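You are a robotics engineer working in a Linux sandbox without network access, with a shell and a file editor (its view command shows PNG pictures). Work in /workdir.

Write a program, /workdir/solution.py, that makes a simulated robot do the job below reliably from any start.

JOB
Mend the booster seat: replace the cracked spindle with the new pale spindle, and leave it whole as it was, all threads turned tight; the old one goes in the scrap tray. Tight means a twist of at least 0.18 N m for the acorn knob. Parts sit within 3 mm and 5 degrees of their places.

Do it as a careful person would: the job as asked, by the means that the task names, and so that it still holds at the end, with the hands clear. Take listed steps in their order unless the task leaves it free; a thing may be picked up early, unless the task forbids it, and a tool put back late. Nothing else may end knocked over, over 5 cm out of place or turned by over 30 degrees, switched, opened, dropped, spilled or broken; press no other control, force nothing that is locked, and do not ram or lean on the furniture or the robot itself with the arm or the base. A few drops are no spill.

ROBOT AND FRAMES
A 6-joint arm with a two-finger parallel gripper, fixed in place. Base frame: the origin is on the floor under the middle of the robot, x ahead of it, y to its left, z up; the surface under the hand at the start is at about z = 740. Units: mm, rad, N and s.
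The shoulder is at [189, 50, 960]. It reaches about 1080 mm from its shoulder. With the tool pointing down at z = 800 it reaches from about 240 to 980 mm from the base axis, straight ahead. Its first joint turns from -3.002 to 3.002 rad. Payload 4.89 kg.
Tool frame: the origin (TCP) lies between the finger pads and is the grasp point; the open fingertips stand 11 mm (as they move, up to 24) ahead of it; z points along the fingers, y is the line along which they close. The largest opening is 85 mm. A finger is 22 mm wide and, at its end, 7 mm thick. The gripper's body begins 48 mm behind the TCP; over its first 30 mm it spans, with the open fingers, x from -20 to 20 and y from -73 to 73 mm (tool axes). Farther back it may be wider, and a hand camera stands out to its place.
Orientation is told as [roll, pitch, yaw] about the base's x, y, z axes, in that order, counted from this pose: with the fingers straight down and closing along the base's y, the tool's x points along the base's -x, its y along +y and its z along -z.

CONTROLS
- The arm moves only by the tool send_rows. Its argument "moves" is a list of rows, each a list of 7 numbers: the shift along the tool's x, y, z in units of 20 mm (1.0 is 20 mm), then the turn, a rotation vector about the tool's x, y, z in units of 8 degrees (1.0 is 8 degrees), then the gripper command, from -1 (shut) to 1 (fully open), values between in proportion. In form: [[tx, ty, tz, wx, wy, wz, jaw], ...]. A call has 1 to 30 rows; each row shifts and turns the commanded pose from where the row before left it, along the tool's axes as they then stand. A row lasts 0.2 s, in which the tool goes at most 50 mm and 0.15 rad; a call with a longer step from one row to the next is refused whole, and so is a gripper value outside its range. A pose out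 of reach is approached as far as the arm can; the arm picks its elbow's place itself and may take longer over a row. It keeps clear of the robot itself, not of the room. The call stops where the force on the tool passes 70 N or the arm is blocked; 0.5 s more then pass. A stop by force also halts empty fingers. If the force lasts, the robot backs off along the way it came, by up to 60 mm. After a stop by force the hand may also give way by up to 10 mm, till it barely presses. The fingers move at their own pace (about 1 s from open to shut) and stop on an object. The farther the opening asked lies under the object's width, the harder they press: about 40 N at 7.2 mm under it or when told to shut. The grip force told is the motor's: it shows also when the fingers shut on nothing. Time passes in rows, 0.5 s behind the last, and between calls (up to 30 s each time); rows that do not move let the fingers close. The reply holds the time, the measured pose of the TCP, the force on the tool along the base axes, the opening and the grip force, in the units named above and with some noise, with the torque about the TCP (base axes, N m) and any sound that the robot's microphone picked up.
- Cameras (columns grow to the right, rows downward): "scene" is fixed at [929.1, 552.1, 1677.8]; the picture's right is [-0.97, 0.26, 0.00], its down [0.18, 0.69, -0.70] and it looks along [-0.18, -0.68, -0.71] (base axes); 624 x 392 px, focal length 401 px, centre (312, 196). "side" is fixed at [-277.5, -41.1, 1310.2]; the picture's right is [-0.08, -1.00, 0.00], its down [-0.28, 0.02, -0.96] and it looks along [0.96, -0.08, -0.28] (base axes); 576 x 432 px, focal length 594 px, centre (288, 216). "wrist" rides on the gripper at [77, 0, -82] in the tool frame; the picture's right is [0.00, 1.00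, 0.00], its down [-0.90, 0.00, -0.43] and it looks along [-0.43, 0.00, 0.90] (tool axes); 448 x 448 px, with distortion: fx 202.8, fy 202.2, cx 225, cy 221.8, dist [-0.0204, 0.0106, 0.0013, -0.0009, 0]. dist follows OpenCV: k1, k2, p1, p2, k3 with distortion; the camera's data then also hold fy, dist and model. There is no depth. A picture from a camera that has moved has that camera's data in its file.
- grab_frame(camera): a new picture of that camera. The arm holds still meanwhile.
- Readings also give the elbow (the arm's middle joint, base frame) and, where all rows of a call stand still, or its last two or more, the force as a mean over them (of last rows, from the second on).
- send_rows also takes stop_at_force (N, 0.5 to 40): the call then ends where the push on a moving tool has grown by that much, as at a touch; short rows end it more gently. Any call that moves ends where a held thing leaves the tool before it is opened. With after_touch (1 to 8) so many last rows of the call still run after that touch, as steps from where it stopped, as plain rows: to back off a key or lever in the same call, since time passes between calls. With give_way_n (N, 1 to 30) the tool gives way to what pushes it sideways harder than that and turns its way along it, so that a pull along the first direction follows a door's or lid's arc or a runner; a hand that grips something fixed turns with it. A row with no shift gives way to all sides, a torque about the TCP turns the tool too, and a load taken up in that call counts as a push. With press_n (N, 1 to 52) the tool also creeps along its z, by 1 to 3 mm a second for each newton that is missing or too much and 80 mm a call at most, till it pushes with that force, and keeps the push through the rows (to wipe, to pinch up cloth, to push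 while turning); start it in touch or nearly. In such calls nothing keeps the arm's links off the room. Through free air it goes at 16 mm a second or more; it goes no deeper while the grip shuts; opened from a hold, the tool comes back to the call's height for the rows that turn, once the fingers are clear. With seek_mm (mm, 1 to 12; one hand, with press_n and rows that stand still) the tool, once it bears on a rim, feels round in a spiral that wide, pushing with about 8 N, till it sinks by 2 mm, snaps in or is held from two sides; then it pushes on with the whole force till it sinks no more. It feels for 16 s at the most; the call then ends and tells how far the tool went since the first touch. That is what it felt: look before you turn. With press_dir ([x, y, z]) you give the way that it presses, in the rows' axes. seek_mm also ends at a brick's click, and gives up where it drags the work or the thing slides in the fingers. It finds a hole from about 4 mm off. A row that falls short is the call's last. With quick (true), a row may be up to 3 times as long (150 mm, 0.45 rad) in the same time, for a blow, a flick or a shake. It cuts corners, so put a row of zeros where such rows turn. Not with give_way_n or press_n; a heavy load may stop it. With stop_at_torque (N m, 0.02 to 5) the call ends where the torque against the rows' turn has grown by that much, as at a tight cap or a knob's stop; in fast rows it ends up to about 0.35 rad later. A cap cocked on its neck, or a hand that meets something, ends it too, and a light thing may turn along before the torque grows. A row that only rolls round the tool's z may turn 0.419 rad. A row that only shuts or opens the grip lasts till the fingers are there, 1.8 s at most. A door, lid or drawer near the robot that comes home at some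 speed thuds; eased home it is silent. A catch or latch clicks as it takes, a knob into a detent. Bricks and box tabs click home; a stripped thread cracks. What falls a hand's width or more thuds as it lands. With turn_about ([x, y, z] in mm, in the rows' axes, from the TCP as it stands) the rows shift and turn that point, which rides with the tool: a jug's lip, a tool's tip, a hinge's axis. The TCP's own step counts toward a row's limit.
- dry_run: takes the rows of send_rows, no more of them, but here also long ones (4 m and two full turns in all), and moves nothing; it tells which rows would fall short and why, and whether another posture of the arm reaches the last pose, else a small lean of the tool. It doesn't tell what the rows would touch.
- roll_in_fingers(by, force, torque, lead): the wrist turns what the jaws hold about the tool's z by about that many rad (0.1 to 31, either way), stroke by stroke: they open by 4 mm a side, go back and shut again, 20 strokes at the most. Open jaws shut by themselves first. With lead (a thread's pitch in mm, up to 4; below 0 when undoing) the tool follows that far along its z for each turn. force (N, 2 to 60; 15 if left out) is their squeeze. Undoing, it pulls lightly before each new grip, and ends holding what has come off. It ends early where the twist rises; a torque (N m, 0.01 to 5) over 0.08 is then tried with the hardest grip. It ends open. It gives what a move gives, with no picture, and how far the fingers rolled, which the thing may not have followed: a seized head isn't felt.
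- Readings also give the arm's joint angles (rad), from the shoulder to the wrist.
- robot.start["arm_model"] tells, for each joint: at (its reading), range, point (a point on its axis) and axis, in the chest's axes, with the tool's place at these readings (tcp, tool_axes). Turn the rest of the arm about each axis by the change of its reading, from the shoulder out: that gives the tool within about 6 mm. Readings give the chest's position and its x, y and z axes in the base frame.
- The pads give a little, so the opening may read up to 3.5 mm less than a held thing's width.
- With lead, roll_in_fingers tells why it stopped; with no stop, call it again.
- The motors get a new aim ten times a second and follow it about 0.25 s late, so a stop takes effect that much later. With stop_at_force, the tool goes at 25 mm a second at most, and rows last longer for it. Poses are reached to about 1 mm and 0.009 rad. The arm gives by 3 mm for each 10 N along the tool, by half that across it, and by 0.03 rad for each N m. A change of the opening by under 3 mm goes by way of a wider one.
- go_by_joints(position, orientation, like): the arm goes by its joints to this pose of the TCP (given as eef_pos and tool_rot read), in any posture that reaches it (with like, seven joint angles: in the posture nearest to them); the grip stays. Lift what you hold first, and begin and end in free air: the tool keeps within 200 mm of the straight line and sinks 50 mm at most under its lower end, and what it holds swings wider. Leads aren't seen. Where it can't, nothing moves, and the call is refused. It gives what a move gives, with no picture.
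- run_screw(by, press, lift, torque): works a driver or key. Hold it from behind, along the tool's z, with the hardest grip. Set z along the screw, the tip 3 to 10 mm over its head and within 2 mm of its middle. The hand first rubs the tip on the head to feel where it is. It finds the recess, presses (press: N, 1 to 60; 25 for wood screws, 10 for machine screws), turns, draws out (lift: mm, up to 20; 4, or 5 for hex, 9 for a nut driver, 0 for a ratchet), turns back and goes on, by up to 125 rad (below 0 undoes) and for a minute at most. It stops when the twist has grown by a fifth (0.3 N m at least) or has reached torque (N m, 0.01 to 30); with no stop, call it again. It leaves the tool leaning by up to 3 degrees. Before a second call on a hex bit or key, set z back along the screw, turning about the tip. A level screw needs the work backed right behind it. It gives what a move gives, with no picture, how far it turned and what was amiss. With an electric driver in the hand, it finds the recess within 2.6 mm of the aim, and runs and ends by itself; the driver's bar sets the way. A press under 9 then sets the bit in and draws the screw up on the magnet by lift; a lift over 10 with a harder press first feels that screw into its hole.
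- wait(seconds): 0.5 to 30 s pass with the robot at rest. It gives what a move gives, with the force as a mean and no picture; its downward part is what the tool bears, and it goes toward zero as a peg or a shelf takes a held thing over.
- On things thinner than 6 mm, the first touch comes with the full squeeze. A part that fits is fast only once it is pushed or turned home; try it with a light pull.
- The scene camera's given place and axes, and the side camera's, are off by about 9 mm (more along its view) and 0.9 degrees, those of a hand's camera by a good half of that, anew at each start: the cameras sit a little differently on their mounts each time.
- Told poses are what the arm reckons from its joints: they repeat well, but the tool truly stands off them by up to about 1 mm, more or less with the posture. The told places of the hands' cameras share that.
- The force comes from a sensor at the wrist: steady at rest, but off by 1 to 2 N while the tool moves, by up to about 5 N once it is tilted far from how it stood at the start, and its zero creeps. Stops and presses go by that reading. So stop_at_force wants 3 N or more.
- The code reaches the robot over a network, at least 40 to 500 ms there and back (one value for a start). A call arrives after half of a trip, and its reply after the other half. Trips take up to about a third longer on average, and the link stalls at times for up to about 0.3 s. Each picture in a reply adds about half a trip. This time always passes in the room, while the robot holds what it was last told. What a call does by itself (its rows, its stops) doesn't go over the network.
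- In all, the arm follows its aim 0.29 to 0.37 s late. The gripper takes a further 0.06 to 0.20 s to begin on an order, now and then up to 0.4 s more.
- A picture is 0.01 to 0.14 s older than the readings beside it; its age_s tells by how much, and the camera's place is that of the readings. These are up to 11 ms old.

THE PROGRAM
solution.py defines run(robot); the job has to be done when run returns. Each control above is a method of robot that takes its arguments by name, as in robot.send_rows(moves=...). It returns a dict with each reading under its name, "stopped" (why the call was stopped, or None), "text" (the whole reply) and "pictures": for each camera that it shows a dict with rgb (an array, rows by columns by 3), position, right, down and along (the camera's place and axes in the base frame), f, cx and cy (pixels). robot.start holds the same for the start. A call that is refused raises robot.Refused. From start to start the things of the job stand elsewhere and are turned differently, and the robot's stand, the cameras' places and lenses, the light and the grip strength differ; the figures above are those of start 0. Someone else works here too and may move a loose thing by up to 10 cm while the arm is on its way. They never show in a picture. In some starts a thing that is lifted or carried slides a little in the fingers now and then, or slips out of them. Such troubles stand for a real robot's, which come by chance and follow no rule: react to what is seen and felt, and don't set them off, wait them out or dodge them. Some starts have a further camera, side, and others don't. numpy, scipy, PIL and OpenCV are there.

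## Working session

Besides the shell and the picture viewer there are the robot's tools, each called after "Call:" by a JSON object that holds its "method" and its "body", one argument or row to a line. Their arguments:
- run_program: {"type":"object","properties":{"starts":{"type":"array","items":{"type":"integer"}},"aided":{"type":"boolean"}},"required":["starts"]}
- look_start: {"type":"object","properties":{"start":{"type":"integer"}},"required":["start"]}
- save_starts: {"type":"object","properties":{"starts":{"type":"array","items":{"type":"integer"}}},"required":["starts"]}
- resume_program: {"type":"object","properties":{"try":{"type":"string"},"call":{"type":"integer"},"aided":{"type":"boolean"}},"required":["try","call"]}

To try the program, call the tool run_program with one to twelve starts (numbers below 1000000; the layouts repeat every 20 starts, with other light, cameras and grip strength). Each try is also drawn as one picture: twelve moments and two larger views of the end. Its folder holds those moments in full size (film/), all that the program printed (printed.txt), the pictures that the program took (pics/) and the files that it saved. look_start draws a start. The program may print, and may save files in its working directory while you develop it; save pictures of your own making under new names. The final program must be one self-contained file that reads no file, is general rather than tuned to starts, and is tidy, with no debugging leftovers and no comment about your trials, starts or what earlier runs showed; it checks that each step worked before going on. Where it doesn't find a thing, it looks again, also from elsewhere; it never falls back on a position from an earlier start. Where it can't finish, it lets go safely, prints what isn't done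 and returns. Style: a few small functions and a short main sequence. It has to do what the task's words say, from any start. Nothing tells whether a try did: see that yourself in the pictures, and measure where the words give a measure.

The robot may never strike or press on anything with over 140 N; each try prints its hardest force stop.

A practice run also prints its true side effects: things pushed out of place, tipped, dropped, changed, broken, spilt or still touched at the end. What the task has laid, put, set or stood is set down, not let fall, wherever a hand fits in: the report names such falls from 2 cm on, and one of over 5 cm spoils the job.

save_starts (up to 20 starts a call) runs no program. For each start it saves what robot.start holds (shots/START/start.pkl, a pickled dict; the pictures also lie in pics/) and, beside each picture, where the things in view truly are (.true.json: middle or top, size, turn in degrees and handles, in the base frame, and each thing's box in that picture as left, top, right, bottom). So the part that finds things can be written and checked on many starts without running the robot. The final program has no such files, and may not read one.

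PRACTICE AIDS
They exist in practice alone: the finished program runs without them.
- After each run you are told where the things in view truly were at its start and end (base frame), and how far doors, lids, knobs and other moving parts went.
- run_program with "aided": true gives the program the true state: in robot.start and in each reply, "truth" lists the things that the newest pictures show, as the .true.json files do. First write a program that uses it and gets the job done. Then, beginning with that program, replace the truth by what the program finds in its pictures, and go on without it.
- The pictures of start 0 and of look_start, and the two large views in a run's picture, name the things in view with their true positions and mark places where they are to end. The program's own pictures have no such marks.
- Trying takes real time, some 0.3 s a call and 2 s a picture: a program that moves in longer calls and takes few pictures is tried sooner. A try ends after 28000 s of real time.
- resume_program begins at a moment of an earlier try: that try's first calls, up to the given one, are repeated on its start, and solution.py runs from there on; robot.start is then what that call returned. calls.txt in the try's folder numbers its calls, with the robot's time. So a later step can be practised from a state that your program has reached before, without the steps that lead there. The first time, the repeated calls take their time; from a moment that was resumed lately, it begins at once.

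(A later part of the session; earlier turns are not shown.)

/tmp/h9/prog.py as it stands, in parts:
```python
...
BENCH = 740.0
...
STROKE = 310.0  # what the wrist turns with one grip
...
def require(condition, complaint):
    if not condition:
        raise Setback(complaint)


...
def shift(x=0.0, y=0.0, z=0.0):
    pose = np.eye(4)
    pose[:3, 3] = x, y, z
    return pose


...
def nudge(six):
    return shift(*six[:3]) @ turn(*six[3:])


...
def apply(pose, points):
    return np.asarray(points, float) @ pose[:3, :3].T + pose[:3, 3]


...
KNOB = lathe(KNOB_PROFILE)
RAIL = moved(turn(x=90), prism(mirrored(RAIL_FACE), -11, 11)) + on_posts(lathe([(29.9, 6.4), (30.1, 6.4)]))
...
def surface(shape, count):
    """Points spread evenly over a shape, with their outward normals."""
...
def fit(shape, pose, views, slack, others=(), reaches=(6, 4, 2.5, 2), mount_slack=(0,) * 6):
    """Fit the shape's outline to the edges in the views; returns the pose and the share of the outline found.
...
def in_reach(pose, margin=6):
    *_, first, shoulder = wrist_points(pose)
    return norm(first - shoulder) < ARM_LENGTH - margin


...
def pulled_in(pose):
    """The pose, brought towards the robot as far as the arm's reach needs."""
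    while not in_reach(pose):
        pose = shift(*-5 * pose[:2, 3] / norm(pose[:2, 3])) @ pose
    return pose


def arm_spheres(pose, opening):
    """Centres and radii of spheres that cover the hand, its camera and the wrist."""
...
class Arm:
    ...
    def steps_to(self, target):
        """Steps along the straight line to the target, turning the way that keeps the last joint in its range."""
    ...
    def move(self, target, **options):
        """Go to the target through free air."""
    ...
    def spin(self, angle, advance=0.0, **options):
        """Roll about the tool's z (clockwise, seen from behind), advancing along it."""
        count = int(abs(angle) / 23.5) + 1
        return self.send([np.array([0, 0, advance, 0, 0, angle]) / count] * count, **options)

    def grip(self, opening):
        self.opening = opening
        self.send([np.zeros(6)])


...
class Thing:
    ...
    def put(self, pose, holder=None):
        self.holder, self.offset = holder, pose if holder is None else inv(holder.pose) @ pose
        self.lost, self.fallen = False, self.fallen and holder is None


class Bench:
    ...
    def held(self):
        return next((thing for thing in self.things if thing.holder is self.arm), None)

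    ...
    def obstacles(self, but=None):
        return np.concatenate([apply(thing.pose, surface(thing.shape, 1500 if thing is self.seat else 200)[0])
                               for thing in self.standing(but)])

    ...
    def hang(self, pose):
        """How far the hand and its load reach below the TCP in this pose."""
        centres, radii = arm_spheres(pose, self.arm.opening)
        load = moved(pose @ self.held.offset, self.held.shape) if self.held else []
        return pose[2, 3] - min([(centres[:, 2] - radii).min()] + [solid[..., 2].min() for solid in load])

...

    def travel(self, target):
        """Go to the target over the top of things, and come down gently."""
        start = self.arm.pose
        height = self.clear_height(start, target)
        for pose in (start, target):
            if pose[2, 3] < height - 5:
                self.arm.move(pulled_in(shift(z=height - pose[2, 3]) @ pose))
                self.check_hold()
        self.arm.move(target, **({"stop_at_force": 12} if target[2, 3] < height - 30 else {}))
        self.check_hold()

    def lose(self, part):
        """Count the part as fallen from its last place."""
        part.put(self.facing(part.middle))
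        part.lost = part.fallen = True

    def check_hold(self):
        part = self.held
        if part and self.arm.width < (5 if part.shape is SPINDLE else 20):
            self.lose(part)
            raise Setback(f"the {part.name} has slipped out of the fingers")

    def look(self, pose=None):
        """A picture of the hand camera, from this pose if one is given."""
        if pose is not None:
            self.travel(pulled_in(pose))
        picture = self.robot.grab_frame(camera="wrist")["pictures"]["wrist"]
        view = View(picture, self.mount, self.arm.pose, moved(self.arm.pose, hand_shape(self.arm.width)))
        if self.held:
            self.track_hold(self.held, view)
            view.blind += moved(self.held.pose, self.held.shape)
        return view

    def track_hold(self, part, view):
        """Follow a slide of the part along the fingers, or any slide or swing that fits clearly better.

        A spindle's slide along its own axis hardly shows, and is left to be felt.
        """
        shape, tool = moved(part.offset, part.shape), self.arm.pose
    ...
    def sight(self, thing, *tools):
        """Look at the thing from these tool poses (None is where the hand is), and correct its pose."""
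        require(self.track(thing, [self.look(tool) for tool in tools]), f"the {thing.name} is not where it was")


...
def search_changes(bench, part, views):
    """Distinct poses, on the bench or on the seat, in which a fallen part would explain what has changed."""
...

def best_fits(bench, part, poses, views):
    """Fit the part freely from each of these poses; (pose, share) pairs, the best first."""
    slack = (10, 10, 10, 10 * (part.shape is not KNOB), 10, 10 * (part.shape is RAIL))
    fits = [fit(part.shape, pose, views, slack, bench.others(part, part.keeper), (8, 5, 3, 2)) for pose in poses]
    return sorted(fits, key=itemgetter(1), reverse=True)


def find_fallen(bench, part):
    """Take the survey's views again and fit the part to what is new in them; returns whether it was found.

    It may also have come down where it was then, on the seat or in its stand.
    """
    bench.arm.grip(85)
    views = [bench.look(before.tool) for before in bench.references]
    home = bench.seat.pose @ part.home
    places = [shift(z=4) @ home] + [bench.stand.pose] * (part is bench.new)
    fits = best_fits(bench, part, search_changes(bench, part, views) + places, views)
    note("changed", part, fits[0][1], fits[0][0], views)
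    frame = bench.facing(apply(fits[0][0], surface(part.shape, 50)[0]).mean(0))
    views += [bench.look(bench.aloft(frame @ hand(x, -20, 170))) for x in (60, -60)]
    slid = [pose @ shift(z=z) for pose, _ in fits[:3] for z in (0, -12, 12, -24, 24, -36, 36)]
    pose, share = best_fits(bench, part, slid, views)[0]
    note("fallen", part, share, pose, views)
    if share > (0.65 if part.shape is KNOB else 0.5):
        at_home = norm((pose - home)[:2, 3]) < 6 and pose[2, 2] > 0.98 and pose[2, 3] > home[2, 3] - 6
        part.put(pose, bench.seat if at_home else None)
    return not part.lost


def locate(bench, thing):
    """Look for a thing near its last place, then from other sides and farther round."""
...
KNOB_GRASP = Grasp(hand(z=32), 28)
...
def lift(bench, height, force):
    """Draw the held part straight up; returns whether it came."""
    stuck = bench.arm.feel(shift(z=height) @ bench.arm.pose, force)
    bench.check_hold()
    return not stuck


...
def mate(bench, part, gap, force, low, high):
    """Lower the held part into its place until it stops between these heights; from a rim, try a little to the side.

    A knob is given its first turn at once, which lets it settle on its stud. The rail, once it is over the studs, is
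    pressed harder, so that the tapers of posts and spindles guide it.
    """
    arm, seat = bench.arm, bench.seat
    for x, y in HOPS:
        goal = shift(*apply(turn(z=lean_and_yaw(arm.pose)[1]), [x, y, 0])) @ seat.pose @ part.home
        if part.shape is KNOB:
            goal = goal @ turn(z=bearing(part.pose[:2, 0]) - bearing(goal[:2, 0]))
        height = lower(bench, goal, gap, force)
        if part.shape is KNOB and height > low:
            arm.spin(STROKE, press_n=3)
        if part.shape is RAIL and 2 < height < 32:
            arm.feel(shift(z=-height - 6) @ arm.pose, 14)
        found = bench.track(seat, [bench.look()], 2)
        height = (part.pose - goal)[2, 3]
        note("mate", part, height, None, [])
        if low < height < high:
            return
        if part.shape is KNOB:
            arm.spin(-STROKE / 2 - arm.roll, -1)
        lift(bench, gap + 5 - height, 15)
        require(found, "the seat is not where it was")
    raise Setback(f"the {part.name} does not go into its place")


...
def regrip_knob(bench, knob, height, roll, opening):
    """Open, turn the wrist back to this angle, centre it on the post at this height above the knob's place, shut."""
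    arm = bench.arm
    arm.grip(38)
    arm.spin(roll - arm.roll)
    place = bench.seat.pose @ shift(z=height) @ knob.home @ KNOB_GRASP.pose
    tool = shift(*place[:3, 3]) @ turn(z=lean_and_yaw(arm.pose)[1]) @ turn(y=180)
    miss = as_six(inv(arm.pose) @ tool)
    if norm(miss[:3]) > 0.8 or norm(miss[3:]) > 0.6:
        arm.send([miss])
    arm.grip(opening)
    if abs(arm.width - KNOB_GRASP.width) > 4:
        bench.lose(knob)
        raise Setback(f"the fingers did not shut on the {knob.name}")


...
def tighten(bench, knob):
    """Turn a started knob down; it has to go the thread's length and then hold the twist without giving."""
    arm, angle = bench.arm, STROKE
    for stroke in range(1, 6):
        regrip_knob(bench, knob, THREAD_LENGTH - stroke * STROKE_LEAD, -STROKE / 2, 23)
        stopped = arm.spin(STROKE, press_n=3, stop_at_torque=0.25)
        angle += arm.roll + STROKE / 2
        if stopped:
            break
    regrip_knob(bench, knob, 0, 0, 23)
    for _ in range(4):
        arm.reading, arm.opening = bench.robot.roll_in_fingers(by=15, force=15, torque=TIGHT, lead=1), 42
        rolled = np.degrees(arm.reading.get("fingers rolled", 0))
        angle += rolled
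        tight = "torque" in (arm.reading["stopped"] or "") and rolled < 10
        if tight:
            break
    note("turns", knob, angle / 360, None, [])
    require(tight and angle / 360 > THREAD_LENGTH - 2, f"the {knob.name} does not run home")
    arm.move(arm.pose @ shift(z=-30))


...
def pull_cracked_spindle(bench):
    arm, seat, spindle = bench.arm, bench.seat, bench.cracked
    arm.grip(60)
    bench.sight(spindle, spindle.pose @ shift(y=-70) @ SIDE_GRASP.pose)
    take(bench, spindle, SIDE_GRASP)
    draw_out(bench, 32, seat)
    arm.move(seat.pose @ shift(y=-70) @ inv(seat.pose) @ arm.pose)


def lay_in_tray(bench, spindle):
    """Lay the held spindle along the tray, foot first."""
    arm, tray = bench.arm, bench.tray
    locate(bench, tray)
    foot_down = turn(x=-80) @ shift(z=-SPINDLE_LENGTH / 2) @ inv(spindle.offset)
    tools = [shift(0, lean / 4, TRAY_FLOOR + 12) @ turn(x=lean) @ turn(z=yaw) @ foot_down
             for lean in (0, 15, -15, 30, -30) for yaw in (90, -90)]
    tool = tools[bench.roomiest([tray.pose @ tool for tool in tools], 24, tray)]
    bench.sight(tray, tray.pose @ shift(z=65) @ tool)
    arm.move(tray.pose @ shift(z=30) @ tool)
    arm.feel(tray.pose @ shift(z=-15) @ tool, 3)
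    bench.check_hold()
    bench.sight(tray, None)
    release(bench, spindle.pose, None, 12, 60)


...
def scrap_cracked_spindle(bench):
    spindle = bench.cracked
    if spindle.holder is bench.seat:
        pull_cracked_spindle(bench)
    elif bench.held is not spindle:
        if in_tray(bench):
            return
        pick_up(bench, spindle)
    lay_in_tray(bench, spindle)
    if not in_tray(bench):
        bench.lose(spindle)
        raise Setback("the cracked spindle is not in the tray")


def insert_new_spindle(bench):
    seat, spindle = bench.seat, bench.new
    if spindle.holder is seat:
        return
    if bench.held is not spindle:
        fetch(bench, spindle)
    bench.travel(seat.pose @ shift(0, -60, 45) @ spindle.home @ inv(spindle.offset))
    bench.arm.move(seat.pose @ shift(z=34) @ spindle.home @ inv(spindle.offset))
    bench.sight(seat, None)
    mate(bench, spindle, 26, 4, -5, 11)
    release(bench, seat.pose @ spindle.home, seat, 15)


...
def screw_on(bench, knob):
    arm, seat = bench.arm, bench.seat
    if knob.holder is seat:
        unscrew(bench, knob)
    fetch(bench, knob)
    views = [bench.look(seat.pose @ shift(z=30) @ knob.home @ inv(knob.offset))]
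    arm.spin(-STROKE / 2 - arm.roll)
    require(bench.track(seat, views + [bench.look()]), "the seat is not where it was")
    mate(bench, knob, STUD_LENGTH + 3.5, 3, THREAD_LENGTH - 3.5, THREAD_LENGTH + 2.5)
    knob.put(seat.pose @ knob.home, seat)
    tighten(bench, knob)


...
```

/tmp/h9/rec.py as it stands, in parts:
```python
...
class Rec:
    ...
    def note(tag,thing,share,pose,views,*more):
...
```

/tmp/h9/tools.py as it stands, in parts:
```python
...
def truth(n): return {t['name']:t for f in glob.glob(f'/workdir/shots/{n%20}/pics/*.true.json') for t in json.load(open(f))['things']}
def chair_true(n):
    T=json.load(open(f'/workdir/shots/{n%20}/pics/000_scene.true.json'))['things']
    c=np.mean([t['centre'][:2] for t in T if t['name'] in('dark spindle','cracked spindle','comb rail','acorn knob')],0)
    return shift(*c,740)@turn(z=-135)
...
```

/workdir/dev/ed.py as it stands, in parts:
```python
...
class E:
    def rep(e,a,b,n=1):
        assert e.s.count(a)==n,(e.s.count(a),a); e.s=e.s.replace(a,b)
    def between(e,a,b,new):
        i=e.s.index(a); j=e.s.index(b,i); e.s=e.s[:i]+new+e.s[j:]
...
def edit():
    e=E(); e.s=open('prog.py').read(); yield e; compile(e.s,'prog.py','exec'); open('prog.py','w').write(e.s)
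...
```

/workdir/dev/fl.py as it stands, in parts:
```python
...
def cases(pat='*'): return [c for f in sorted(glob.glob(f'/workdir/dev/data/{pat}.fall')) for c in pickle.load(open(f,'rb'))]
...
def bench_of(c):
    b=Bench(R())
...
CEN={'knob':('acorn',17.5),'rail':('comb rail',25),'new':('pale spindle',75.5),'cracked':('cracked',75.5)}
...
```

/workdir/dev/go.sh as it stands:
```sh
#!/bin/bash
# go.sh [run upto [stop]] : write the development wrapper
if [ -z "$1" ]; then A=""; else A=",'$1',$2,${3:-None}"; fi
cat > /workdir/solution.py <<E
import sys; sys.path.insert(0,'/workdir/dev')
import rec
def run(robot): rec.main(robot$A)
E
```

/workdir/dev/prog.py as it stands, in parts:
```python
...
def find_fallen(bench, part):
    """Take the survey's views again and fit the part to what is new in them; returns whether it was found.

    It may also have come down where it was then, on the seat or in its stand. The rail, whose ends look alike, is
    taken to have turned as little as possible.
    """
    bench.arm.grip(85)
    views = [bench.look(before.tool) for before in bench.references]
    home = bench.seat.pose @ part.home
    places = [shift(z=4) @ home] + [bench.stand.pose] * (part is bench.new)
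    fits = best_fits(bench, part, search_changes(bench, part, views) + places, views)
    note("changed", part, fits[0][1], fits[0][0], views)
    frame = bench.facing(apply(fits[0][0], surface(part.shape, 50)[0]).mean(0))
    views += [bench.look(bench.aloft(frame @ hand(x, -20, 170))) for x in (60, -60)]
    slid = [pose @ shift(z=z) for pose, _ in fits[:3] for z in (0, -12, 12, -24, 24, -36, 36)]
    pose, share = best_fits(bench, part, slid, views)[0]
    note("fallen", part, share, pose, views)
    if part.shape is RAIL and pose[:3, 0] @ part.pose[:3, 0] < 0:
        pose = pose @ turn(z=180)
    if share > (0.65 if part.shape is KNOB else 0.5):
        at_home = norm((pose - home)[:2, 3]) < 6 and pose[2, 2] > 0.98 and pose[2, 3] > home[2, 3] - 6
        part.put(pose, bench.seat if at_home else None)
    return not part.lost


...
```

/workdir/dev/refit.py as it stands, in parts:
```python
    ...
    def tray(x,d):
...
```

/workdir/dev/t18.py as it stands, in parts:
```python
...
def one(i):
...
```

```bash
cd /workdir/dev; export OMP_NUM_THREADS=1; cat ed.py; (time python3 t18.py > /tmp/t18_old.txt) 2>&1 | grep real; cat /tmp/t18_old.txt
```

```text
"""tiny editing helper: with edit() as e: e.rep(a,b)"""
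import contextlib
class E:
    def rep(e,a,b,n=1):
        assert e.s.count(a)==n,(e.s.count(a),a); e.s=e.s.replace(a,b)
    def between(e,a,b,new):
        i=e.s.index(a); j=e.s.index(b,i); e.s=e.s[:i]+new+e.s[j:]
@contextlib.contextmanager
def edit():
    e=E(); e.s=open('prog.py').read(); yield e; compile(e.s,'prog.py','exec'); open('prog.py','w').write(e.s)
    print(e.s.count('\n'),'lines; long:',[i+1 for i,l in enumerate(e.s.split('\n')) if len(l)>120])
real	3m39.135s
start0  198 crack 13s  changed 0.74 e4 tilt 53/54  fallen 0.78 e1 tilt 53/53  room 20 at 8/13
start10 170 rail  18s  changed 0.90 e2 tilt 90/92  fallen 0.90 e2 tilt 90/92  room -99 at 0/6
start10 250 new s 14s  changed 0.73 e13 tilt 63/63  fallen 0.80 e3 tilt 63/62  room 20 at 17/21
start11 151 left   8s  changed 0.98 e2 tilt 0/1  fallen 1.00 e2 tilt 0/0  room 20 at 2/16
start11 193 rail  16s  changed 0.98 e2 tilt 0/1  fallen 0.97 e2 tilt 0/0  room 20 at 0/6
start11 275 new s 13s  changed 0.50 e362 tilt 93/115  fallen 0.47 e365 tilt 93/119 LOST
start13 188 crack 12s  changed 0.57 e3 tilt 93/85  fallen 0.71 e1 tilt 93/93  room 7 at 8/13
start13 305 new s 11s  changed 0.73 e1 tilt 11/10  fallen 0.68 e1 tilt 11/11  room 20 at 0/21
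start17 92 right  3s  changed 0.87 e1 tilt 0/1  fallen 0.85 e1 tilt 0/1 HOME
start2  94 right  3s  changed 0.39 e215 tilt 0/13  fallen 0.57 e213 tilt 0/13 LOST
start3  169 rail  15s  changed 0.82 e2 tilt 90/91  fallen 0.87 e1 tilt 90/92  room -99 at 0/6
start4  172 rail  17s  changed 0.84 e1 tilt 90/91  fallen 0.85 e1 tilt 90/92  room -99 at 0/6
start4  234 crack 13s  changed 0.77 e2 tilt 0/0  fallen 0.79 e3 tilt 0/0  room 20 at 4/13
start5  150 left   7s  changed 0.95 e1 tilt 0/0  fallen 0.97 e1 tilt 0/0  room 12 at 14/16
start5  210 rail  15s  changed 0.92 e1 tilt 90/90  fallen 0.94 e1 tilt 90/90  room -99 at 0/6
start5  262 crack 12s  changed 0.68 e17 tilt 80/74  fallen 0.83 e1 tilt 80/81  room -49 at 11/13
start6  226 new s 13s  changed 0.48 e317 tilt 93/5  fallen 0.52 e9 tilt 93/92  room 1 at 16/21
start7  154 left   8s  changed 0.87 e2 tilt 90/90  fallen 0.92 e2 tilt 90/90  room -12 at 0/4
start7  255 new s 12s  changed 0.79 e3 tilt 0/0  fallen 0.80 e2 tilt 0/0  room 20 at 1/21
start7  337 rail  19s  changed 0.91 e1 tilt 28/28  fallen 0.93 e1 tilt 28/28  room 20 at 2/6
start8  199 crack 13s  changed 0.84 e1 tilt 93/92  fallen 0.81 e1 tilt 93/93  room 20 at 8/13
start0  253 rail  19s  changed 0.92 e1 tilt 0/1  fallen 0.93 e0 tilt 0/1  room 20 at 0/6
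start11 283 left   3s  changed 0.40 e432 tilt 0/4  fallen 0.58 e415 tilt 0/5 LOST
start13 341 right  9s  changed 0.88 e1 tilt 90/90  fallen 0.89 e2 tilt 90/90  room -13 at 2/4
start17 252 rail  17s  changed 0.90 e2 tilt 0/1  fallen 0.92 e1 tilt 0/1  room 20 at 0/6
start3  167 rail   8s  changed 0.86 e1 tilt 0/1  fallen 0.88 e1 tilt 0/1 HOME
start32 169 rail  20s  changed 0.98 e1 tilt 90/89  fallen 0.94 e1 tilt 90/89  room 20 at 0/6
start34 230 new s 15s  changed 0.74 e1 tilt 0/0  fallen 0.81 e1 tilt 0/0  room 20 at 0/21
start4  224 new s 15s  changed 0.63 e6 tilt 93/91  fallen 0.65 e3 tilt 93/93  room 1 at 17/21
start6  169 rail  22s  changed 0.89 e0 tilt 90/90  fallen 0.87 e0 tilt 90/89  room 2 at 0/6
start7  193 crack 15s  changed 0.74 e992 tilt 93/100  fallen 0.78 e992 tilt 93/99  room -8 at 11/13
start9  94 right  4s  changed 0.88 e1 tilt 0/2  fallen 0.85 e1 tilt 0/2 HOME
start71 200 crack 16s  changed 0.67 e173 tilt 90/91  fallen 0.76 e172 tilt 90/89  room -12 at 9/13
start64 223 new s 17s  changed 0.88 e1 tilt 93/93  fallen 0.87 e1 tilt 93/93  room 5 at 19/21
```

```bash
cd /workdir/dev; export OMP_NUM_THREADS=1; python3 - <<'E'
from ed import edit
with edit() as e:
    e.between('def best_fits(','def find_fallen(','''def best_fits(bench, part, poses, views, places):
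    """Fit the part freely from each of these poses; (pose, share) pairs, the best first.

    Edges that the survey saw already count against a fit, except at the places where such a part stood then.
    """
    others = bench.others(part, part.keeper)
    slack = (10, 10, 10, 10 * (part.shape is not KNOB), 10, 10 * (part.shape is RAIL))

    def merit(found):
        pose, share = found
        if min(norm((pose - place)[:3, 3]) for place in places) < 15:
            return share - 0.15
        return share - fit(part.shape, pose, bench.references, (0.1, 0, 0, 0, 0, 0), others, (2,))[1]

    return sorted([fit(part.shape, pose, views, slack, others, (8, 5, 3, 2)) for pose in poses], key=merit)[::-1]


''')
    e.rep('search_changes(bench, part, views) + places, views)','search_changes(bench, part, views) + places, views, places)')
    e.rep('best_fits(bench, part, slid, views)[0]','best_fits(bench, part, slid, views, places)[0]')
E
python3 t18.py > /tmp/t18_new.txt; diff <(sed 's/ [0-9]*s  / /' /tmp/t18_old.txt) <(sed 's/ [0-9]*s  / /' /tmp/t18_new.txt) | grep '^[<>]' | cut -c1-110; awk '{print $4}' /tmp/t18_new.txt | tr '\n' ' '
```

```text
1382 lines; long: []
< start0  198 crack changed 0.74 e4 tilt 53/54  fallen 0.78 e1 tilt 53/53  room 20 at 8/13
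> start0  198 crack changed 0.74 e4 tilt 53/54  fallen 0.78 e1 tilt 53/54  room 20 at 8/13
< start10 250 new s changed 0.73 e13 tilt 63/63  fallen 0.80 e3 tilt 63/62  room 20 at 17/21
< start11 151 left   changed 0.98 e2 tilt 0/1  fallen 1.00 e2 tilt 0/0  room 20 at 2/16
> start10 250 new s changed 0.73 e13 tilt 63/63  fallen 0.79 e3 tilt 63/62  room 20 at 17/21
> start11 151 left  changed 0.98 e2 tilt 0/1  fallen 1.00 e2 tilt 0/1  room 20 at 2/16
< start11 275 new s changed 0.50 e362 tilt 93/115  fallen 0.47 e365 tilt 93/119 LOST
> start11 275 new s changed 0.41 e378 tilt 93/13  fallen 0.43 e386 tilt 93/12 LOST
< start2  94 right  changed 0.39 e215 tilt 0/13  fallen 0.57 e213 tilt 0/13 LOST
> start2  94 right  changed 0.39 e215 tilt 0/13  fallen 0.44 e218 tilt 0/6 LOST
< start5  150 left   changed 0.95 e1 tilt 0/0  fallen 0.97 e1 tilt 0/0  room 12 at 14/16
> start5  150 left  changed 0.95 e1 tilt 0/0  fallen 0.96 e1 tilt 0/0  room 12 at 14/16
< start6  226 new s changed 0.48 e317 tilt 93/5  fallen 0.52 e9 tilt 93/92  room 1 at 16/21
< start7  154 left   changed 0.87 e2 tilt 90/90  fallen 0.92 e2 tilt 90/90  room -12 at 0/4
> start6  226 new s changed 0.48 e317 tilt 93/5  fallen 0.52 e316 tilt 93/6  room 20 at 3/21
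> start7  154 left  changed 0.87 e2 tilt 90/90  fallen 0.92 e2 tilt 90/90  room -12 at 0/4
< start7  337 rail  changed 0.91 e1 tilt 28/28  fallen 0.93 e1 tilt 28/28  room 20 at 2/6
> start7  337 rail  changed 0.91 e1 tilt 28/28  fallen 0.93 e1 tilt 28/28  room 20 at 0/6
< start13 341 right  changed 0.88 e1 tilt 90/90  fallen 0.89 e2 tilt 90/90  room -13 at 2/4
> start13 341 right changed 0.88 e1 tilt 90/90  fallen 0.89 e2 tilt 90/90  room -13 at 2/4
< start4  224 new s changed 0.63 e6 tilt 93/91  fallen 0.65 e3 tilt 93/93  room 1 at 17/21
> start4  224 new s changed 0.63 e6 tilt 93/91  fallen 0.64 e4 tilt 93/84  room 3 at 17/21
< start7  193 crack changed 0.74 e992 tilt 93/100  fallen 0.78 e992 tilt 93/99  room -8 at 11/13
> start7  193 crack changed 0.38 e1038 tilt 93/2  fallen 0.78 e992 tilt 93/99  room -8 at 11/13
< start71 200 crack changed 0.67 e173 tilt 90/91  fallen 0.76 e172 tilt 90/89  room -12 at 9/13
> start71 200 crack changed 0.58 e2 tilt 90/87  fallen 0.61 e4 tilt 90/84  room 12 at 8/13
18s 25s s 11s 23s s 17s s 4s 4s 21s 25s 18s 10s 20s 15s s 10s s 25s 16s 23s 4s 11s 21s 8s 23s s s 25s 17s 3s 17s s 
```

```bash
cd /workdir/dev; export OMP_NUM_THREADS=1; python3 - <<'E'
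from ed import edit
with edit() as e:
    e.between('def best_fits(','def find_fallen(','''def best_fits(bench, part, poses, views, places):
    """Fit the part freely from each of these poses; (pose, share of the outline that is new) pairs, the best first.

    At the places where such a part stood during the survey, a usual share of chance edges is taken off instead.
    """
    others, fits = bench.others(part, part.keeper), []
    slack = (10, 10, 10, 10 * (part.shape is not KNOB), 10, 10 * (part.shape is RAIL))
    for pose in poses:
        pose, share = fit(part.shape, pose, views, slack, others, (8, 5, 3, 2))
        stood = min(norm((pose - place)[:3, 3]) for place in places) < 15
        old = 0.3 if stood else fit(part.shape, pose, bench.references, (0.1, 0, 0, 0, 0, 0), others, (2,))[1]
        fits.append((pose, share - old))
    return sorted(fits, key=itemgetter(1), reverse=True)


''')
E
python3 t18.py > /tmp/t18_new.txt; sed 's/ [0-9]*s  / /' /tmp/t18_new.txt | cut -c1-100
```

```text
1380 lines; long: []
start0  198 crack changed 0.37 e4 tilt 53/54  fallen 0.46 e1 tilt 53/54 LOST
start10 170 rail  changed 0.51 e2 tilt 90/92  fallen 0.51 e2 tilt 90/92  room -99 at 0/6
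start10 250 new s changed 0.34 e13 tilt 63/63  fallen 0.42 e3 tilt 63/62 LOST
start11 151 left  changed 0.69 e2 tilt 0/1  fallen 0.71 e2 tilt 0/1  room 20 at 2/16
start11 193 rail  changed 0.73 e2 tilt 0/1  fallen 0.73 e2 tilt 0/0  room 20 at 0/6
start11 275 new s changed 0.11 e378 tilt 93/13  fallen 0.16 e196 tilt 93/5 LOST
start13 188 crack changed 0.44 e3 tilt 93/85  fallen 0.59 e1 tilt 93/93  room 7 at 8/13
start13 305 new s changed 0.43 e1 tilt 11/10  fallen 0.38 e1 tilt 11/11 LOST
start17 92 right  changed 0.57 e1 tilt 0/1  fallen 0.55 e1 tilt 0/1 LOST
start2  94 right  changed 0.09 e215 tilt 0/13  fallen 0.14 e218 tilt 0/6 LOST
start3  169 rail  changed 0.55 e2 tilt 90/91  fallen 0.61 e1 tilt 90/92  room -99 at 0/6
start4  172 rail  changed 0.62 e1 tilt 90/91  fallen 0.63 e1 tilt 90/92  room -99 at 0/6
start4  234 crack changed 0.62 e2 tilt 0/0  fallen 0.63 e3 tilt 0/0  room 20 at 4/13
start5  150 left  changed 0.68 e1 tilt 0/0  fallen 0.69 e1 tilt 0/0  room 12 at 14/16
start5  210 rail  changed 0.66 e1 tilt 90/90  fallen 0.67 e1 tilt 90/90  room -99 at 0/6
start5  262 crack changed 0.35 e17 tilt 80/74  fallen 0.60 e1 tilt 80/81  room -49 at 11/13
start6  226 new s changed 0.18 e11 tilt 93/95  fallen 0.27 e10 tilt 93/89 LOST
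start7  154 left  changed 0.54 e2 tilt 90/90  fallen 0.59 e2 tilt 90/90 LOST
start7  255 new s changed 0.49 e3 tilt 0/0  fallen 0.50 e2 tilt 0/0  room 20 at 1/21
start7  337 rail  changed 0.61 e1 tilt 28/28  fallen 0.62 e1 tilt 28/28  room 20 at 0/6
start8  199 crack changed 0.59 e1 tilt 93/92  fallen 0.58 e1 tilt 93/93  room 20 at 8/13
start0  253 rail  changed 0.64 e1 tilt 0/1  fallen 0.66 e0 tilt 0/1  room 20 at 0/6
start11 283 left   changed 0.10 e432 tilt 0/4  fallen 0.58 e415 tilt 0/5 LOST
start13 341 right changed 0.74 e1 tilt 90/90  fallen 0.78 e2 tilt 90/90  room -13 at 2/4
start17 252 rail  changed 0.52 e2 tilt 0/1  fallen 0.51 e1 tilt 0/1  room 20 at 0/6
start3  167 rail   changed 0.56 e1 tilt 0/1  fallen 0.58 e1 tilt 0/1 HOME
start32 169 rail  changed 0.66 e1 tilt 90/89  fallen 0.61 e1 tilt 90/89  room 20 at 0/6
start34 230 new s changed 0.44 e1 tilt 0/0  fallen 0.51 e1 tilt 0/0  room 20 at 0/21
start4  224 new s changed 0.24 e6 tilt 93/91  fallen 0.30 e3 tilt 93/93 LOST
start6  169 rail  changed 0.49 e0 tilt 90/90  fallen 0.47 e0 tilt 90/89 LOST
start7  193 crack changed 0.21 e992 tilt 93/100  fallen 0.46 e992 tilt 93/99 LOST
start9  94 right  changed 0.58 e1 tilt 0/2  fallen 0.55 e1 tilt 0/2 LOST
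start71 200 crack changed 0.49 e2 tilt 90/87  fallen 0.52 e4 tilt 90/84  room 12 at 8/13
start64 223 new s changed 0.51 e1 tilt 93/93  fallen 0.50 e1 tilt 93/93  room 5 at 19/21
```

```bash
cd /workdir/dev; export OMP_NUM_THREADS=1; python3 - <<'E'
from ed import edit
with edit() as e:
    e.between('def best_fits(','def find_fallen(','''def best_fits(bench, part, poses, views, places):
    """Fit the part freely from each of these poses; (pose, share, share that is new) triples, the newest first.

    What the survey saw of an outline is not new; at the places where such a part stood then, a usual share is not.
    """
    others, fits = bench.others(part, part.keeper), []
    slack = (10, 10, 10, 10 * (part.shape is not KNOB), 10, 10 * (part.shape is RAIL))
    for pose in poses:
        pose, share = fit(part.shape, pose, views, slack, others, (8, 5, 3, 2))
        stood = min(norm((pose - place)[:3, 3]) for place in places) < 15
        old = 0.3 if stood else fit(part.shape, pose, bench.references, (0.1, 0, 0, 0, 0, 0), others, (2,))[1]
        fits.append((pose, share, share - old))
    return sorted(fits, key=itemgetter(2), reverse=True)


''')
    e.rep('for pose, _ in fits[:3]','for pose, *_ in fits[:3]')
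    e.rep('pose, share = best_fits(bench, part, slid, views, places)[0]','pose, share, new = best_fits(bench, part, slid, views, places)[0]')
    e.rep('if share > (0.65 if part.shape is KNOB else 0.5):','if share > (0.65 if part.shape is KNOB else 0.48) and new > 0.22:')
E
python3 t18.py > /tmp/t18_new.txt; sed 's/ [0-9]*s  / /' /tmp/t18_new.txt | cut -c1-100 | grep -E "LOST|HOME|start6  226|start71|start4  224|start7  193"
```

```text
1380 lines; long: []
start11 275 new s changed 0.41 e378 tilt 93/13  fallen 0.44 e196 tilt 93/5 LOST
start17 92 right  changed 0.87 e1 tilt 0/1  fallen 0.85 e1 tilt 0/1 HOME
start2  94 right  changed 0.39 e215 tilt 0/13  fallen 0.44 e218 tilt 0/6 LOST
start6  226 new s changed 0.46 e11 tilt 93/95  fallen 0.52 e10 tilt 93/89  room -99 at 0/21
start11 283 left   changed 0.40 e432 tilt 0/4  fallen 0.58 e415 tilt 0/5 LOST
start3  167 rail   changed 0.86 e1 tilt 0/1  fallen 0.88 e1 tilt 0/1 HOME
start4  224 new s changed 0.63 e6 tilt 93/91  fallen 0.65 e3 tilt 93/93  room 1 at 17/21
start7  193 crack changed 0.74 e992 tilt 93/100  fallen 0.78 e992 tilt 93/99  room -8 at 11/13
start9  94 right  changed 0.88 e1 tilt 0/2  fallen 0.85 e1 tilt 0/2 HOME
start71 200 crack changed 0.58 e2 tilt 90/87  fallen 0.61 e4 tilt 90/84  room 12 at 8/13
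```

```bash
cd /workdir/dev; export OMP_NUM_THREADS=1; cat > t28.py <<'E'
from fl import *
for c in cases('*'):
    b,p,vs=bench_of(c); T=b.seat.pose
    name,h=[v for k,v in CEN.items() if k in c['name']][0]
    ts=[t for t in c['truth'] if name in t['name']]
    if 'knob' in c['name'] or not ts: continue
    t=ts[-1]; print(c['run'],c['n'],c['name'][:7],'lost at',apply(inv(T),p.pose[:3,3])[:2].round(),'true',apply(inv(T),t['centre']).round(),'tilt',t['tilt'],'yaw',round((t.get('yaw',0)+135+90)%180-90),'r',round(norm(t['centre'][:2])))
print()
for n in range(20):
    T=chair_true(n); tr=truth(n); s=''
    for k,t in tr.items():
        if 'stand' in k or 'scrap' in k: s+=' %s %s yaw %d'%(k[:5],apply(inv(T),t.get('centre',t.get('top')))[:2].round(),(t.get('yaw',0)+135+90)%180-90)
    print(n,T[:2,3].round(),s)
E
python3 t28.py
```

```text
025_start0 198 cracked lost at [-242.  -81.] true [-185.  -71.   48.] tilt 53 yaw 78 r 764
025_start10 170 rail lost at [40. 10.] true [ 44. 124.  11.] tilt 90 yaw -11 r 945
025_start10 250 new spi lost at [188. -22.] true [175. -12.  61.] tilt 63 yaw -85 r 778
025_start11 193 rail lost at [341.  -7.] true [337.  -6.  25.] tilt 0 yaw -75 r 767
025_start11 275 new spi lost at [-21. -59.] true [-129.   10.    8.] tilt 93 yaw -66 r 866
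025_start13 188 cracked lost at [-22. -71.] true [ -33. -161.   82.] tilt 93 yaw -4 r 648
025_start13 305 new spi lost at [237. -53.] true [231. -41.  86.] tilt 11 yaw 11 r 682
025_start3 169 rail lost at [258.  -7.] true [371.  -0.  11.] tilt 90 yaw -76 r 680
025_start4 172 rail lost at [ 77. -14.] true [ 85. -82.  85.] tilt 90 yaw -11 r 598
025_start4 234 cracked lost at [-21. -70.] true [-20. -70. 149.] tilt 0 yaw 2 r 661
025_start5 210 rail lost at [156.  -5.] true [346. 219.  11.] tilt 90 yaw -67 r 936
025_start5 262 cracked lost at [-303.  -16.] true [-358.   18.   22.] tilt 80 yaw 2 r 1021
025_start6 226 new spi lost at [143.   7.] true [263. -38.   8.] tilt 93 yaw -20 r 530
025_start7 255 new spi lost at [140. 107.] true [140. 107.  85.] tilt 0 yaw -43 r 831
025_start7 337 rail lost at [149. -55.] true [177. -42.  82.] tilt 28 yaw -14 r 679
025_start8 199 cracked lost at [-282. -131.] true [-304. -243.    8.] tilt 93 yaw -7 r 670
027_start0 253 rail lost at [350. -69.] true [347. -70.  25.] tilt 0 yaw -5 r 549
027_start17 252 rail lost at [-331. -148.] true [-332. -148.   25.] tilt 0 yaw 1 r 709
027_start3 167 rail lost at [ 2. -1.] true [  1.  -1. 224.] tilt 0 yaw 0 r 713
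027_start32 169 rail lost at [302.  51.] true [344.  88.  11.] tilt 90 yaw -41 r 857
027_start34 230 new spi lost at [217.  92.] true [218.  91.  85.] tilt 0 yaw 32 r 820
027_start4 224 new spi lost at [161.   0.] true [250. -10.   8.] tilt 93 yaw 77 r 617
027_start6 169 rail lost at [35. -0.] true [ -2. -96.  85.] tilt 90 yaw -25 r 535
027_start7 193 cracked lost at [-95. -85.] true [   0. -567. -732.] tilt 93 yaw 14 r 293
032_start71 200 cracked lost at [-21. -70.] true [ -24. -148.   82.] tilt 90 yaw -45 r 678
033_start64 223 new spi lost at [-22. -59.] true [ 29. -58.  81.] tilt 93 yaw -83 r 646

0 [ 684. -190.]  scrap [-310.  -18.] yaw 2
1 [ 649. -225.]  scrap [-310.  -18.] yaw 2
2 [ 755. -260.]  scrap [-310.  -18.] yaw 2
3 [ 649. -296.]  scrap [-310.  -17.] yaw 2
4 [ 684. -190.]  scrap [-310.  -18.] yaw 2
5 [ 755. -260.]  scrap [-310.  -18.] yaw 2
6 [ 578. -225.]  scrap [-310.  -18.] yaw 2
7 [ 685. -331.]  scrap [-310.  -18.] yaw 2
8 [ 614. -260.]  scrap [-310.  -18.] yaw 2 spind [206.  -9.] yaw -14
9 [ 720. -225.]  scrap [-310.  -18.] yaw 2
10 [ 791. -295.]  scrap [-310.  -18.] yaw 2
11 [ 720. -366.]  scrap [-310.  -18.] yaw 2
12 [ 826. -260.]  scrap [-310.  -18.] yaw 2
13 [ 720. -295.]  scrap [-310.  -19.] yaw 2
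14 [ 755. -260.]  scrap [-310.  -18.] yaw 2
15 [ 755. -331.]  scrap [-310.  -18.] yaw 2
16 [ 755. -260.]  scrap [-310.  -18.] yaw 2
17 [ 578. -296.]  scrap [-310.  -18.] yaw 2
18 [ 755. -190.]  scrap [-310.  -17.] yaw 2 spind [ 267. -153.] yaw -4
19 [ 685. -331.]  scrap [-310.  -18.] yaw 2
```

```bash
cd /workdir/dev; export OMP_NUM_THREADS=1; python3 - <<'E'
from ed import edit
with edit() as e:
    e.rep('if part.shape is RAIL and pose[:3, 0] @ part.pose[:3, 0] < 0:','if part.shape is RAIL and pose[2, 2] > 0.5 and pose[:3, 0] @ part.pose[:3, 0] < 0:')
    e.rep('''    It may also have come down where it was then, on the seat or in its stand. The rail, whose ends look alike, is
    taken to have turned as little as possible.''','''    It may also have come down where it was then, on the seat or in its stand. The rail's ends look alike: if it is
    upright, it is taken to have turned as little as possible.''')
E
python3 t18.py '025*' | grep rail | cut -c1-110
python3 - <<'E'
from tools import *
for n in range(20):
    T=chair_true(n); tr=truth(n)
    print(n,[apply(inv(T),t.get('centre',t.get('top')))[:2].round().tolist() for k,t in tr.items() if 'pale' in k],end='; ')
E
```

```text
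1380 lines; long: []
start10 170 rail  19s  changed 0.90 e2 tilt 90/92  fallen 0.90 e2 tilt 90/92  room -4 at 5/6
start11 193 rail  18s  changed 0.98 e2 tilt 0/1  fallen 0.97 e2 tilt 0/0  room 20 at 0/6
start3  169 rail  17s  changed 0.82 e2 tilt 90/91  fallen 0.87 e1 tilt 90/92  room 20 at 2/6
start4  172 rail  20s  changed 0.84 e1 tilt 90/91  fallen 0.85 e1 tilt 90/92  room 20 at 4/6
start5  210 rail  17s  changed 0.92 e1 tilt 90/90  fallen 0.94 e1 tilt 90/90  room 20 at 0/6
start7  337 rail  21s  changed 0.91 e1 tilt 28/28  fallen 0.93 e1 tilt 28/28  room 20 at 0/6
0 [[282.0, 79.0]]; 1 [[273.0, -85.0]]; 2 [[210.0, -22.0]]; 3 [[259.0, -21.0]]; 4 [[307.0, 50.0]]; 5 [[281.0, 37.0]]; 6 [[208.0, 36.0]]; 7 [[141.0, 106.0]]; 8 [[206.0, -9.0]]; 9 [[277.0, 93.0]]; 10 [[222.0, -15.0]]; 11 [[232.0, -40.0]]; 12 [[229.0, -49.0]]; 13 [[237.0, -51.0]]; 14 [[218.0, 92.0]]; 15 [[244.0, -148.0]]; 16 [[234.0, 20.0]]; 17 [[282.0, 72.0]]; 18 [[267.0, -153.0]]; 19 [[231.0, -58.0]]; 
```

```bash
cd /workdir/dev; export OMP_NUM_THREADS=1; python3 - <<'E'
from tools import *
for n in range(20):
    T=chair_true(n); tr=truth(n)
    print(n,[(k[:14],apply(inv(T),t.get('centre',t.get('top'))).round().astype(int).tolist(),t.get('size')) for k,t in tr.items() if not any(w in k for w in('spindle','acorn','comb','booster','scrap'))])
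E
```

```text
0 []
1 []
2 []
3 []
4 []
5 []
6 []
7 []
8 []
9 []
10 []
11 []
12 []
13 []
14 []
15 []
16 []
17 []
18 []
19 []
```

View /workdir/start0/pics/000_scene.png

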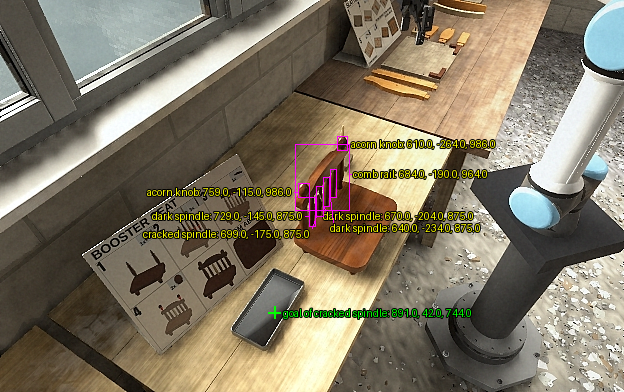

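```bash
cd /workdir/runs; for r in 026 028 029 032 033; do grep -H "^[a-z_]*: " ${r}_*/printed.txt | grep -v "^.*:calls" ; done | sed 's#/printed.txt##' | awk -F: '{k=$1":"$2":"$3; c[k]++} END{for(k in c) print k, "x"c[k]}' | sort | cut -c1-140
```

```text
026_start32:take_off_knobs: a place is out of reach x6
026_start34:take_off_knobs: the fingers met something on their way to the right knob x6
028_start40:screw_on_right_knob: the right knob is not between the fingers x1
028_start43:put_on_rail: stopped in row 7 x1
028_start43:take_off_rail: stopped in row 4 x1
028_start44:insert_new_spindle: the new spindle has slipped out of the fingers x1
028_start47:screw_on_right_knob: the right knob is not where it was x1
028_start52:scrap_cracked_spindle: the cracked spindle is not in the tray x1
028_start52:screw_on_left_knob: the left knob is not between the fingers x1
029_start60:screw_on_left_knob: the left knob is not where it was x1
029_start61:scrap_cracked_spindle: the tray was not found x1
032_start64:screw_on_right_knob: the seat is not where it was x1
032_start65:insert_new_spindle: stopped in row 6 x1
032_start65:insert_new_spindle: there is no room for the hand x5
032_start67:screw_on_right_knob: the right knob is not where it was x1
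032_start71:scrap_cracked_spindle: stopped in row 2 x1
032_start71:scrap_cracked_spindle: there is no room for the hand x5
032_start75:screw_on_right_knob: the right knob is not where it was x1
033_start64:insert_new_spindle: the new spindle has slipped out of the fingers x1
```

```bash
cd /workdir/dev; export OMP_NUM_THREADS=1; python3 - <<'E'
from ed import edit
with edit() as e:
    e.rep('''        for pose in (start, target):
            if pose[2, 3] < height - 5:
                self.arm.move(pulled_in(shift(z=height - pose[2, 3]) @ pose))
                self.check_hold()
        self.arm.move(target, **({"stop_at_force": 12} if target[2, 3] < height - 30 else {}))
        self.check_hold()
''','''        for pose in (start, target):
            if pose[2, 3] < height - 5:
                self.move(pulled_in(shift(z=height - pose[2, 3]) @ pose))
        self.move(target, gently=target[2, 3] < height - 30)

    def is_clear(self, target):
        """Whether hand and load have room all along the straight way to the target."""
        tree, pose, gaps = cKDTree(self.obstacles()), self.arm.pose, []
        load = apply(self.held.offset, surface(self.held.shape, 60)[0])
        for step in self.arm.steps_to(target):
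            pose = pose @ nudge(step)
            centres, radii = arm_spheres(pose, self.arm.opening)
            gaps += [(tree.query(centres)[0] - radii).min(), tree.query(apply(pose, load))[0].min(),
                     pose[2, 3] - self.hang(pose) - BENCH - 25]
        return in_reach(target) and min(gaps) > 20

    def carry(self, target):
        """Take the held part to the target low down, round the seat's back; where there is no such way, over it."""
        arm, seat = self.arm, self.seat.pose
        height = max(arm.pose[2, 3], target[2, 3])
        start, above = (shift(z=height - pose[2, 3]) @ pose for pose in (arm.pose, target))
        side = np.sign(apply(inv(seat), [start[:3, 3], target[:3, 3]])[:, 0].sum())
        corner = shift(*(apply(seat, [200 * side, -65, 0]) - self.held.middle)[:2]) @ start
        if arm.pose[2, 3] < height - 5 and in_reach(start):
            self.move(start)
        if not self.is_clear(above) and self.is_clear(corner):
            self.move(corner)
        note("carry", self.held, self.is_clear(above), None, [])
        if not self.is_clear(above):
            return self.travel(target)
        self.move(above)
        if target[2, 3] < height - 1:
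            self.move(target, gently=True)
''')
    e.rep('''    def travel(self, target):''','''    def move(self, target, gently=False):
        self.arm.move(target, **({"stop_at_force": 12} if gently else {}))
        self.check_hold()

    def travel(self, target):''')
    e.rep('''    arm, tray = bench.arm, bench.tray
    locate(bench, tray)
''','''    arm, tray = bench.arm, bench.tray
''')
    e.rep('''    bench.sight(tray, tray.pose @ shift(z=65) @ tool)
''','''    bench.carry(tray.pose @ shift(z=65) @ tool)
    bench.sight(tray, None)
''')
    e.rep('''    if spindle.holder is bench.seat:
        pull_cracked_spindle(bench)''','''    if spindle.holder is bench.seat:
        locate(bench, bench.tray)
        pull_cracked_spindle(bench)''')
    e.rep('''    arm.move(seat.pose @ shift(y=-70) @ inv(seat.pose) @ arm.pose)
''','''    bench.move(seat.pose @ shift(0, -70, 10) @ inv(seat.pose) @ arm.pose)
''')
    e.rep('bench.travel(seat.pose @ shift(0, -60, 45) @ spindle.home','bench.carry(seat.pose @ shift(0, -60, 45) @ spindle.home')
    # knobs
    e.rep('''            arm.spin(STROKE, press_n=3)
        if part.shape is RAIL''','''            arm.spin(STROKE, press_n=3, stop_at_torque=0.25)
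        if part.shape is RAIL''')
    e.rep('''        if low < height < high:
            return
        if part.shape is KNOB:
            arm.spin(-STROKE / 2 - arm.roll, -1)
        lift(bench, gap + 5 - height, 15)
''','''        if low < height < high:
            return
        came = lift(bench, gap + 5 - height, 4 if part.shape is KNOB else 15)
        if part.shape is KNOB:
            if not came:
                return
            arm.spin(-STROKE / 2 - arm.roll)
''')
    e.rep('''    A knob is given its first turn at once, which lets it settle on its stud. The rail, once it is over the studs, is
    pressed harder, so that the tapers of posts and spindles guide it.''','''    A knob is given its first turn at once, which lets it settle on its stud; it is also in its place if it then resists
    a light pull. The rail, once it is over the studs, is pressed harder, so that the tapers guide it.''')
    e.rep('''    arm.grip(38)
    arm.spin(roll - arm.roll)
    place = bench.seat.pose @ shift(z=height) @ knob.home @ KNOB_GRASP.pose
''','''    place = bench.seat.pose @ shift(z=height) @ knob.home @ KNOB_GRASP.pose
    arm.grip(38)
    if arm.pose[2, 3] < place[2, 3] - 4:
        arm.move(shift(z=(place - arm.pose)[2, 3]) @ arm.pose)
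    arm.spin(roll - arm.roll)
''')
    e.rep('''    knob.put(seat.pose @ knob.home, seat)
    tighten(bench, knob)''','''    knob.put(seat.pose @ knob.home, seat)
    require(not seat.lost, "the seat is not where it was")
    tighten(bench, knob)''')
E
grep -n "mate" ../runs/029_start5[5-9]/notes.txt | cut -c1-90 | head -24
```

```text
1417 lines; long: []
../runs/029_start55/notes.txt:42:211 408s mate new spindle 0.46 
../runs/029_start55/notes.txt:54:237 444s mate rail -0.80 
../runs/029_start55/notes.txt:65:266 490s mate left knob 5.33 
../runs/029_start55/notes.txt:77:325 642s mate right knob 5.22 
../runs/029_start56/notes.txt:42:214 440s mate new spindle 0.50 
../runs/029_start56/notes.txt:54:241 480s mate rail -0.18 
../runs/029_start56/notes.txt:65:271 527s mate left knob 5.27 
../runs/029_start56/notes.txt:77:329 685s mate right knob 5.07 
../runs/029_start57/notes.txt:42:210 423s mate new spindle -1.02 
../runs/029_start57/notes.txt:54:236 462s mate rail -0.84 
../runs/029_start57/notes.txt:65:265 510s mate left knob 4.95 
../runs/029_start57/notes.txt:77:324 668s mate right knob 4.49 
../runs/029_start58/notes.txt:42:212 451s mate new spindle -0.96 
../runs/029_start58/notes.txt:54:239 493s mate rail 11.45 
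../runs/029_start58/notes.txt:58:245 501s mate rail 25.20 
../runs/029_start58/notes.txt:62:252 511s mate rail -0.06 
../runs/029_start58/notes.txt:73:280 560s mate left knob 5.68 
../runs/029_start58/notes.txt:85:337 721s mate right knob 5.61 
../runs/029_start59/notes.txt:42:212 432s mate new spindle -0.56 
../runs/029_start59/notes.txt:54:238 471s mate rail -0.49 
../runs/029_start59/notes.txt:65:267 515s mate left knob 5.54 
../runs/029_start59/notes.txt:77:325 671s mate right knob 5.25 
```

```bash
cd /workdir/dev; export OMP_NUM_THREADS=1; python3 - <<'E'
from ed import edit
with edit() as e:
    e.rep('''        if part.shape is KNOB and height > low:
            arm.spin''','''        started = part.shape is KNOB and height > low
        if started:
            arm.spin''')
    e.rep('''        came = lift(bench, gap + 5 - height, 4 if part.shape is KNOB else 15)
        if part.shape is KNOB:
            if not came:
                return
            arm.spin(-STROKE / 2 - arm.roll)
''','''        came = lift(bench, gap + 5 - height, 4 if started else 15)
        if started and not came:
            return
        if started:
            arm.spin(-STROKE / 2 - arm.roll)
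''')
E
cat ../runs/02[679]_*/notes.txt | grep -B1 "mate .* knob" | grep "track seat" | awk '{print $5}' | sort | awk '{a[NR]=$1} END{print NR, a[1],a[2],a[3],a[int(NR/2)],a[NR]}'
./go.sh; cat ../solution.py
```

```text
1418 lines; long: []
63 0.63 0.64 0.64 0.76 0.86
import sys; sys.path.insert(0,'/workdir/dev')
import rec
def run(robot): rec.main(robot)
```

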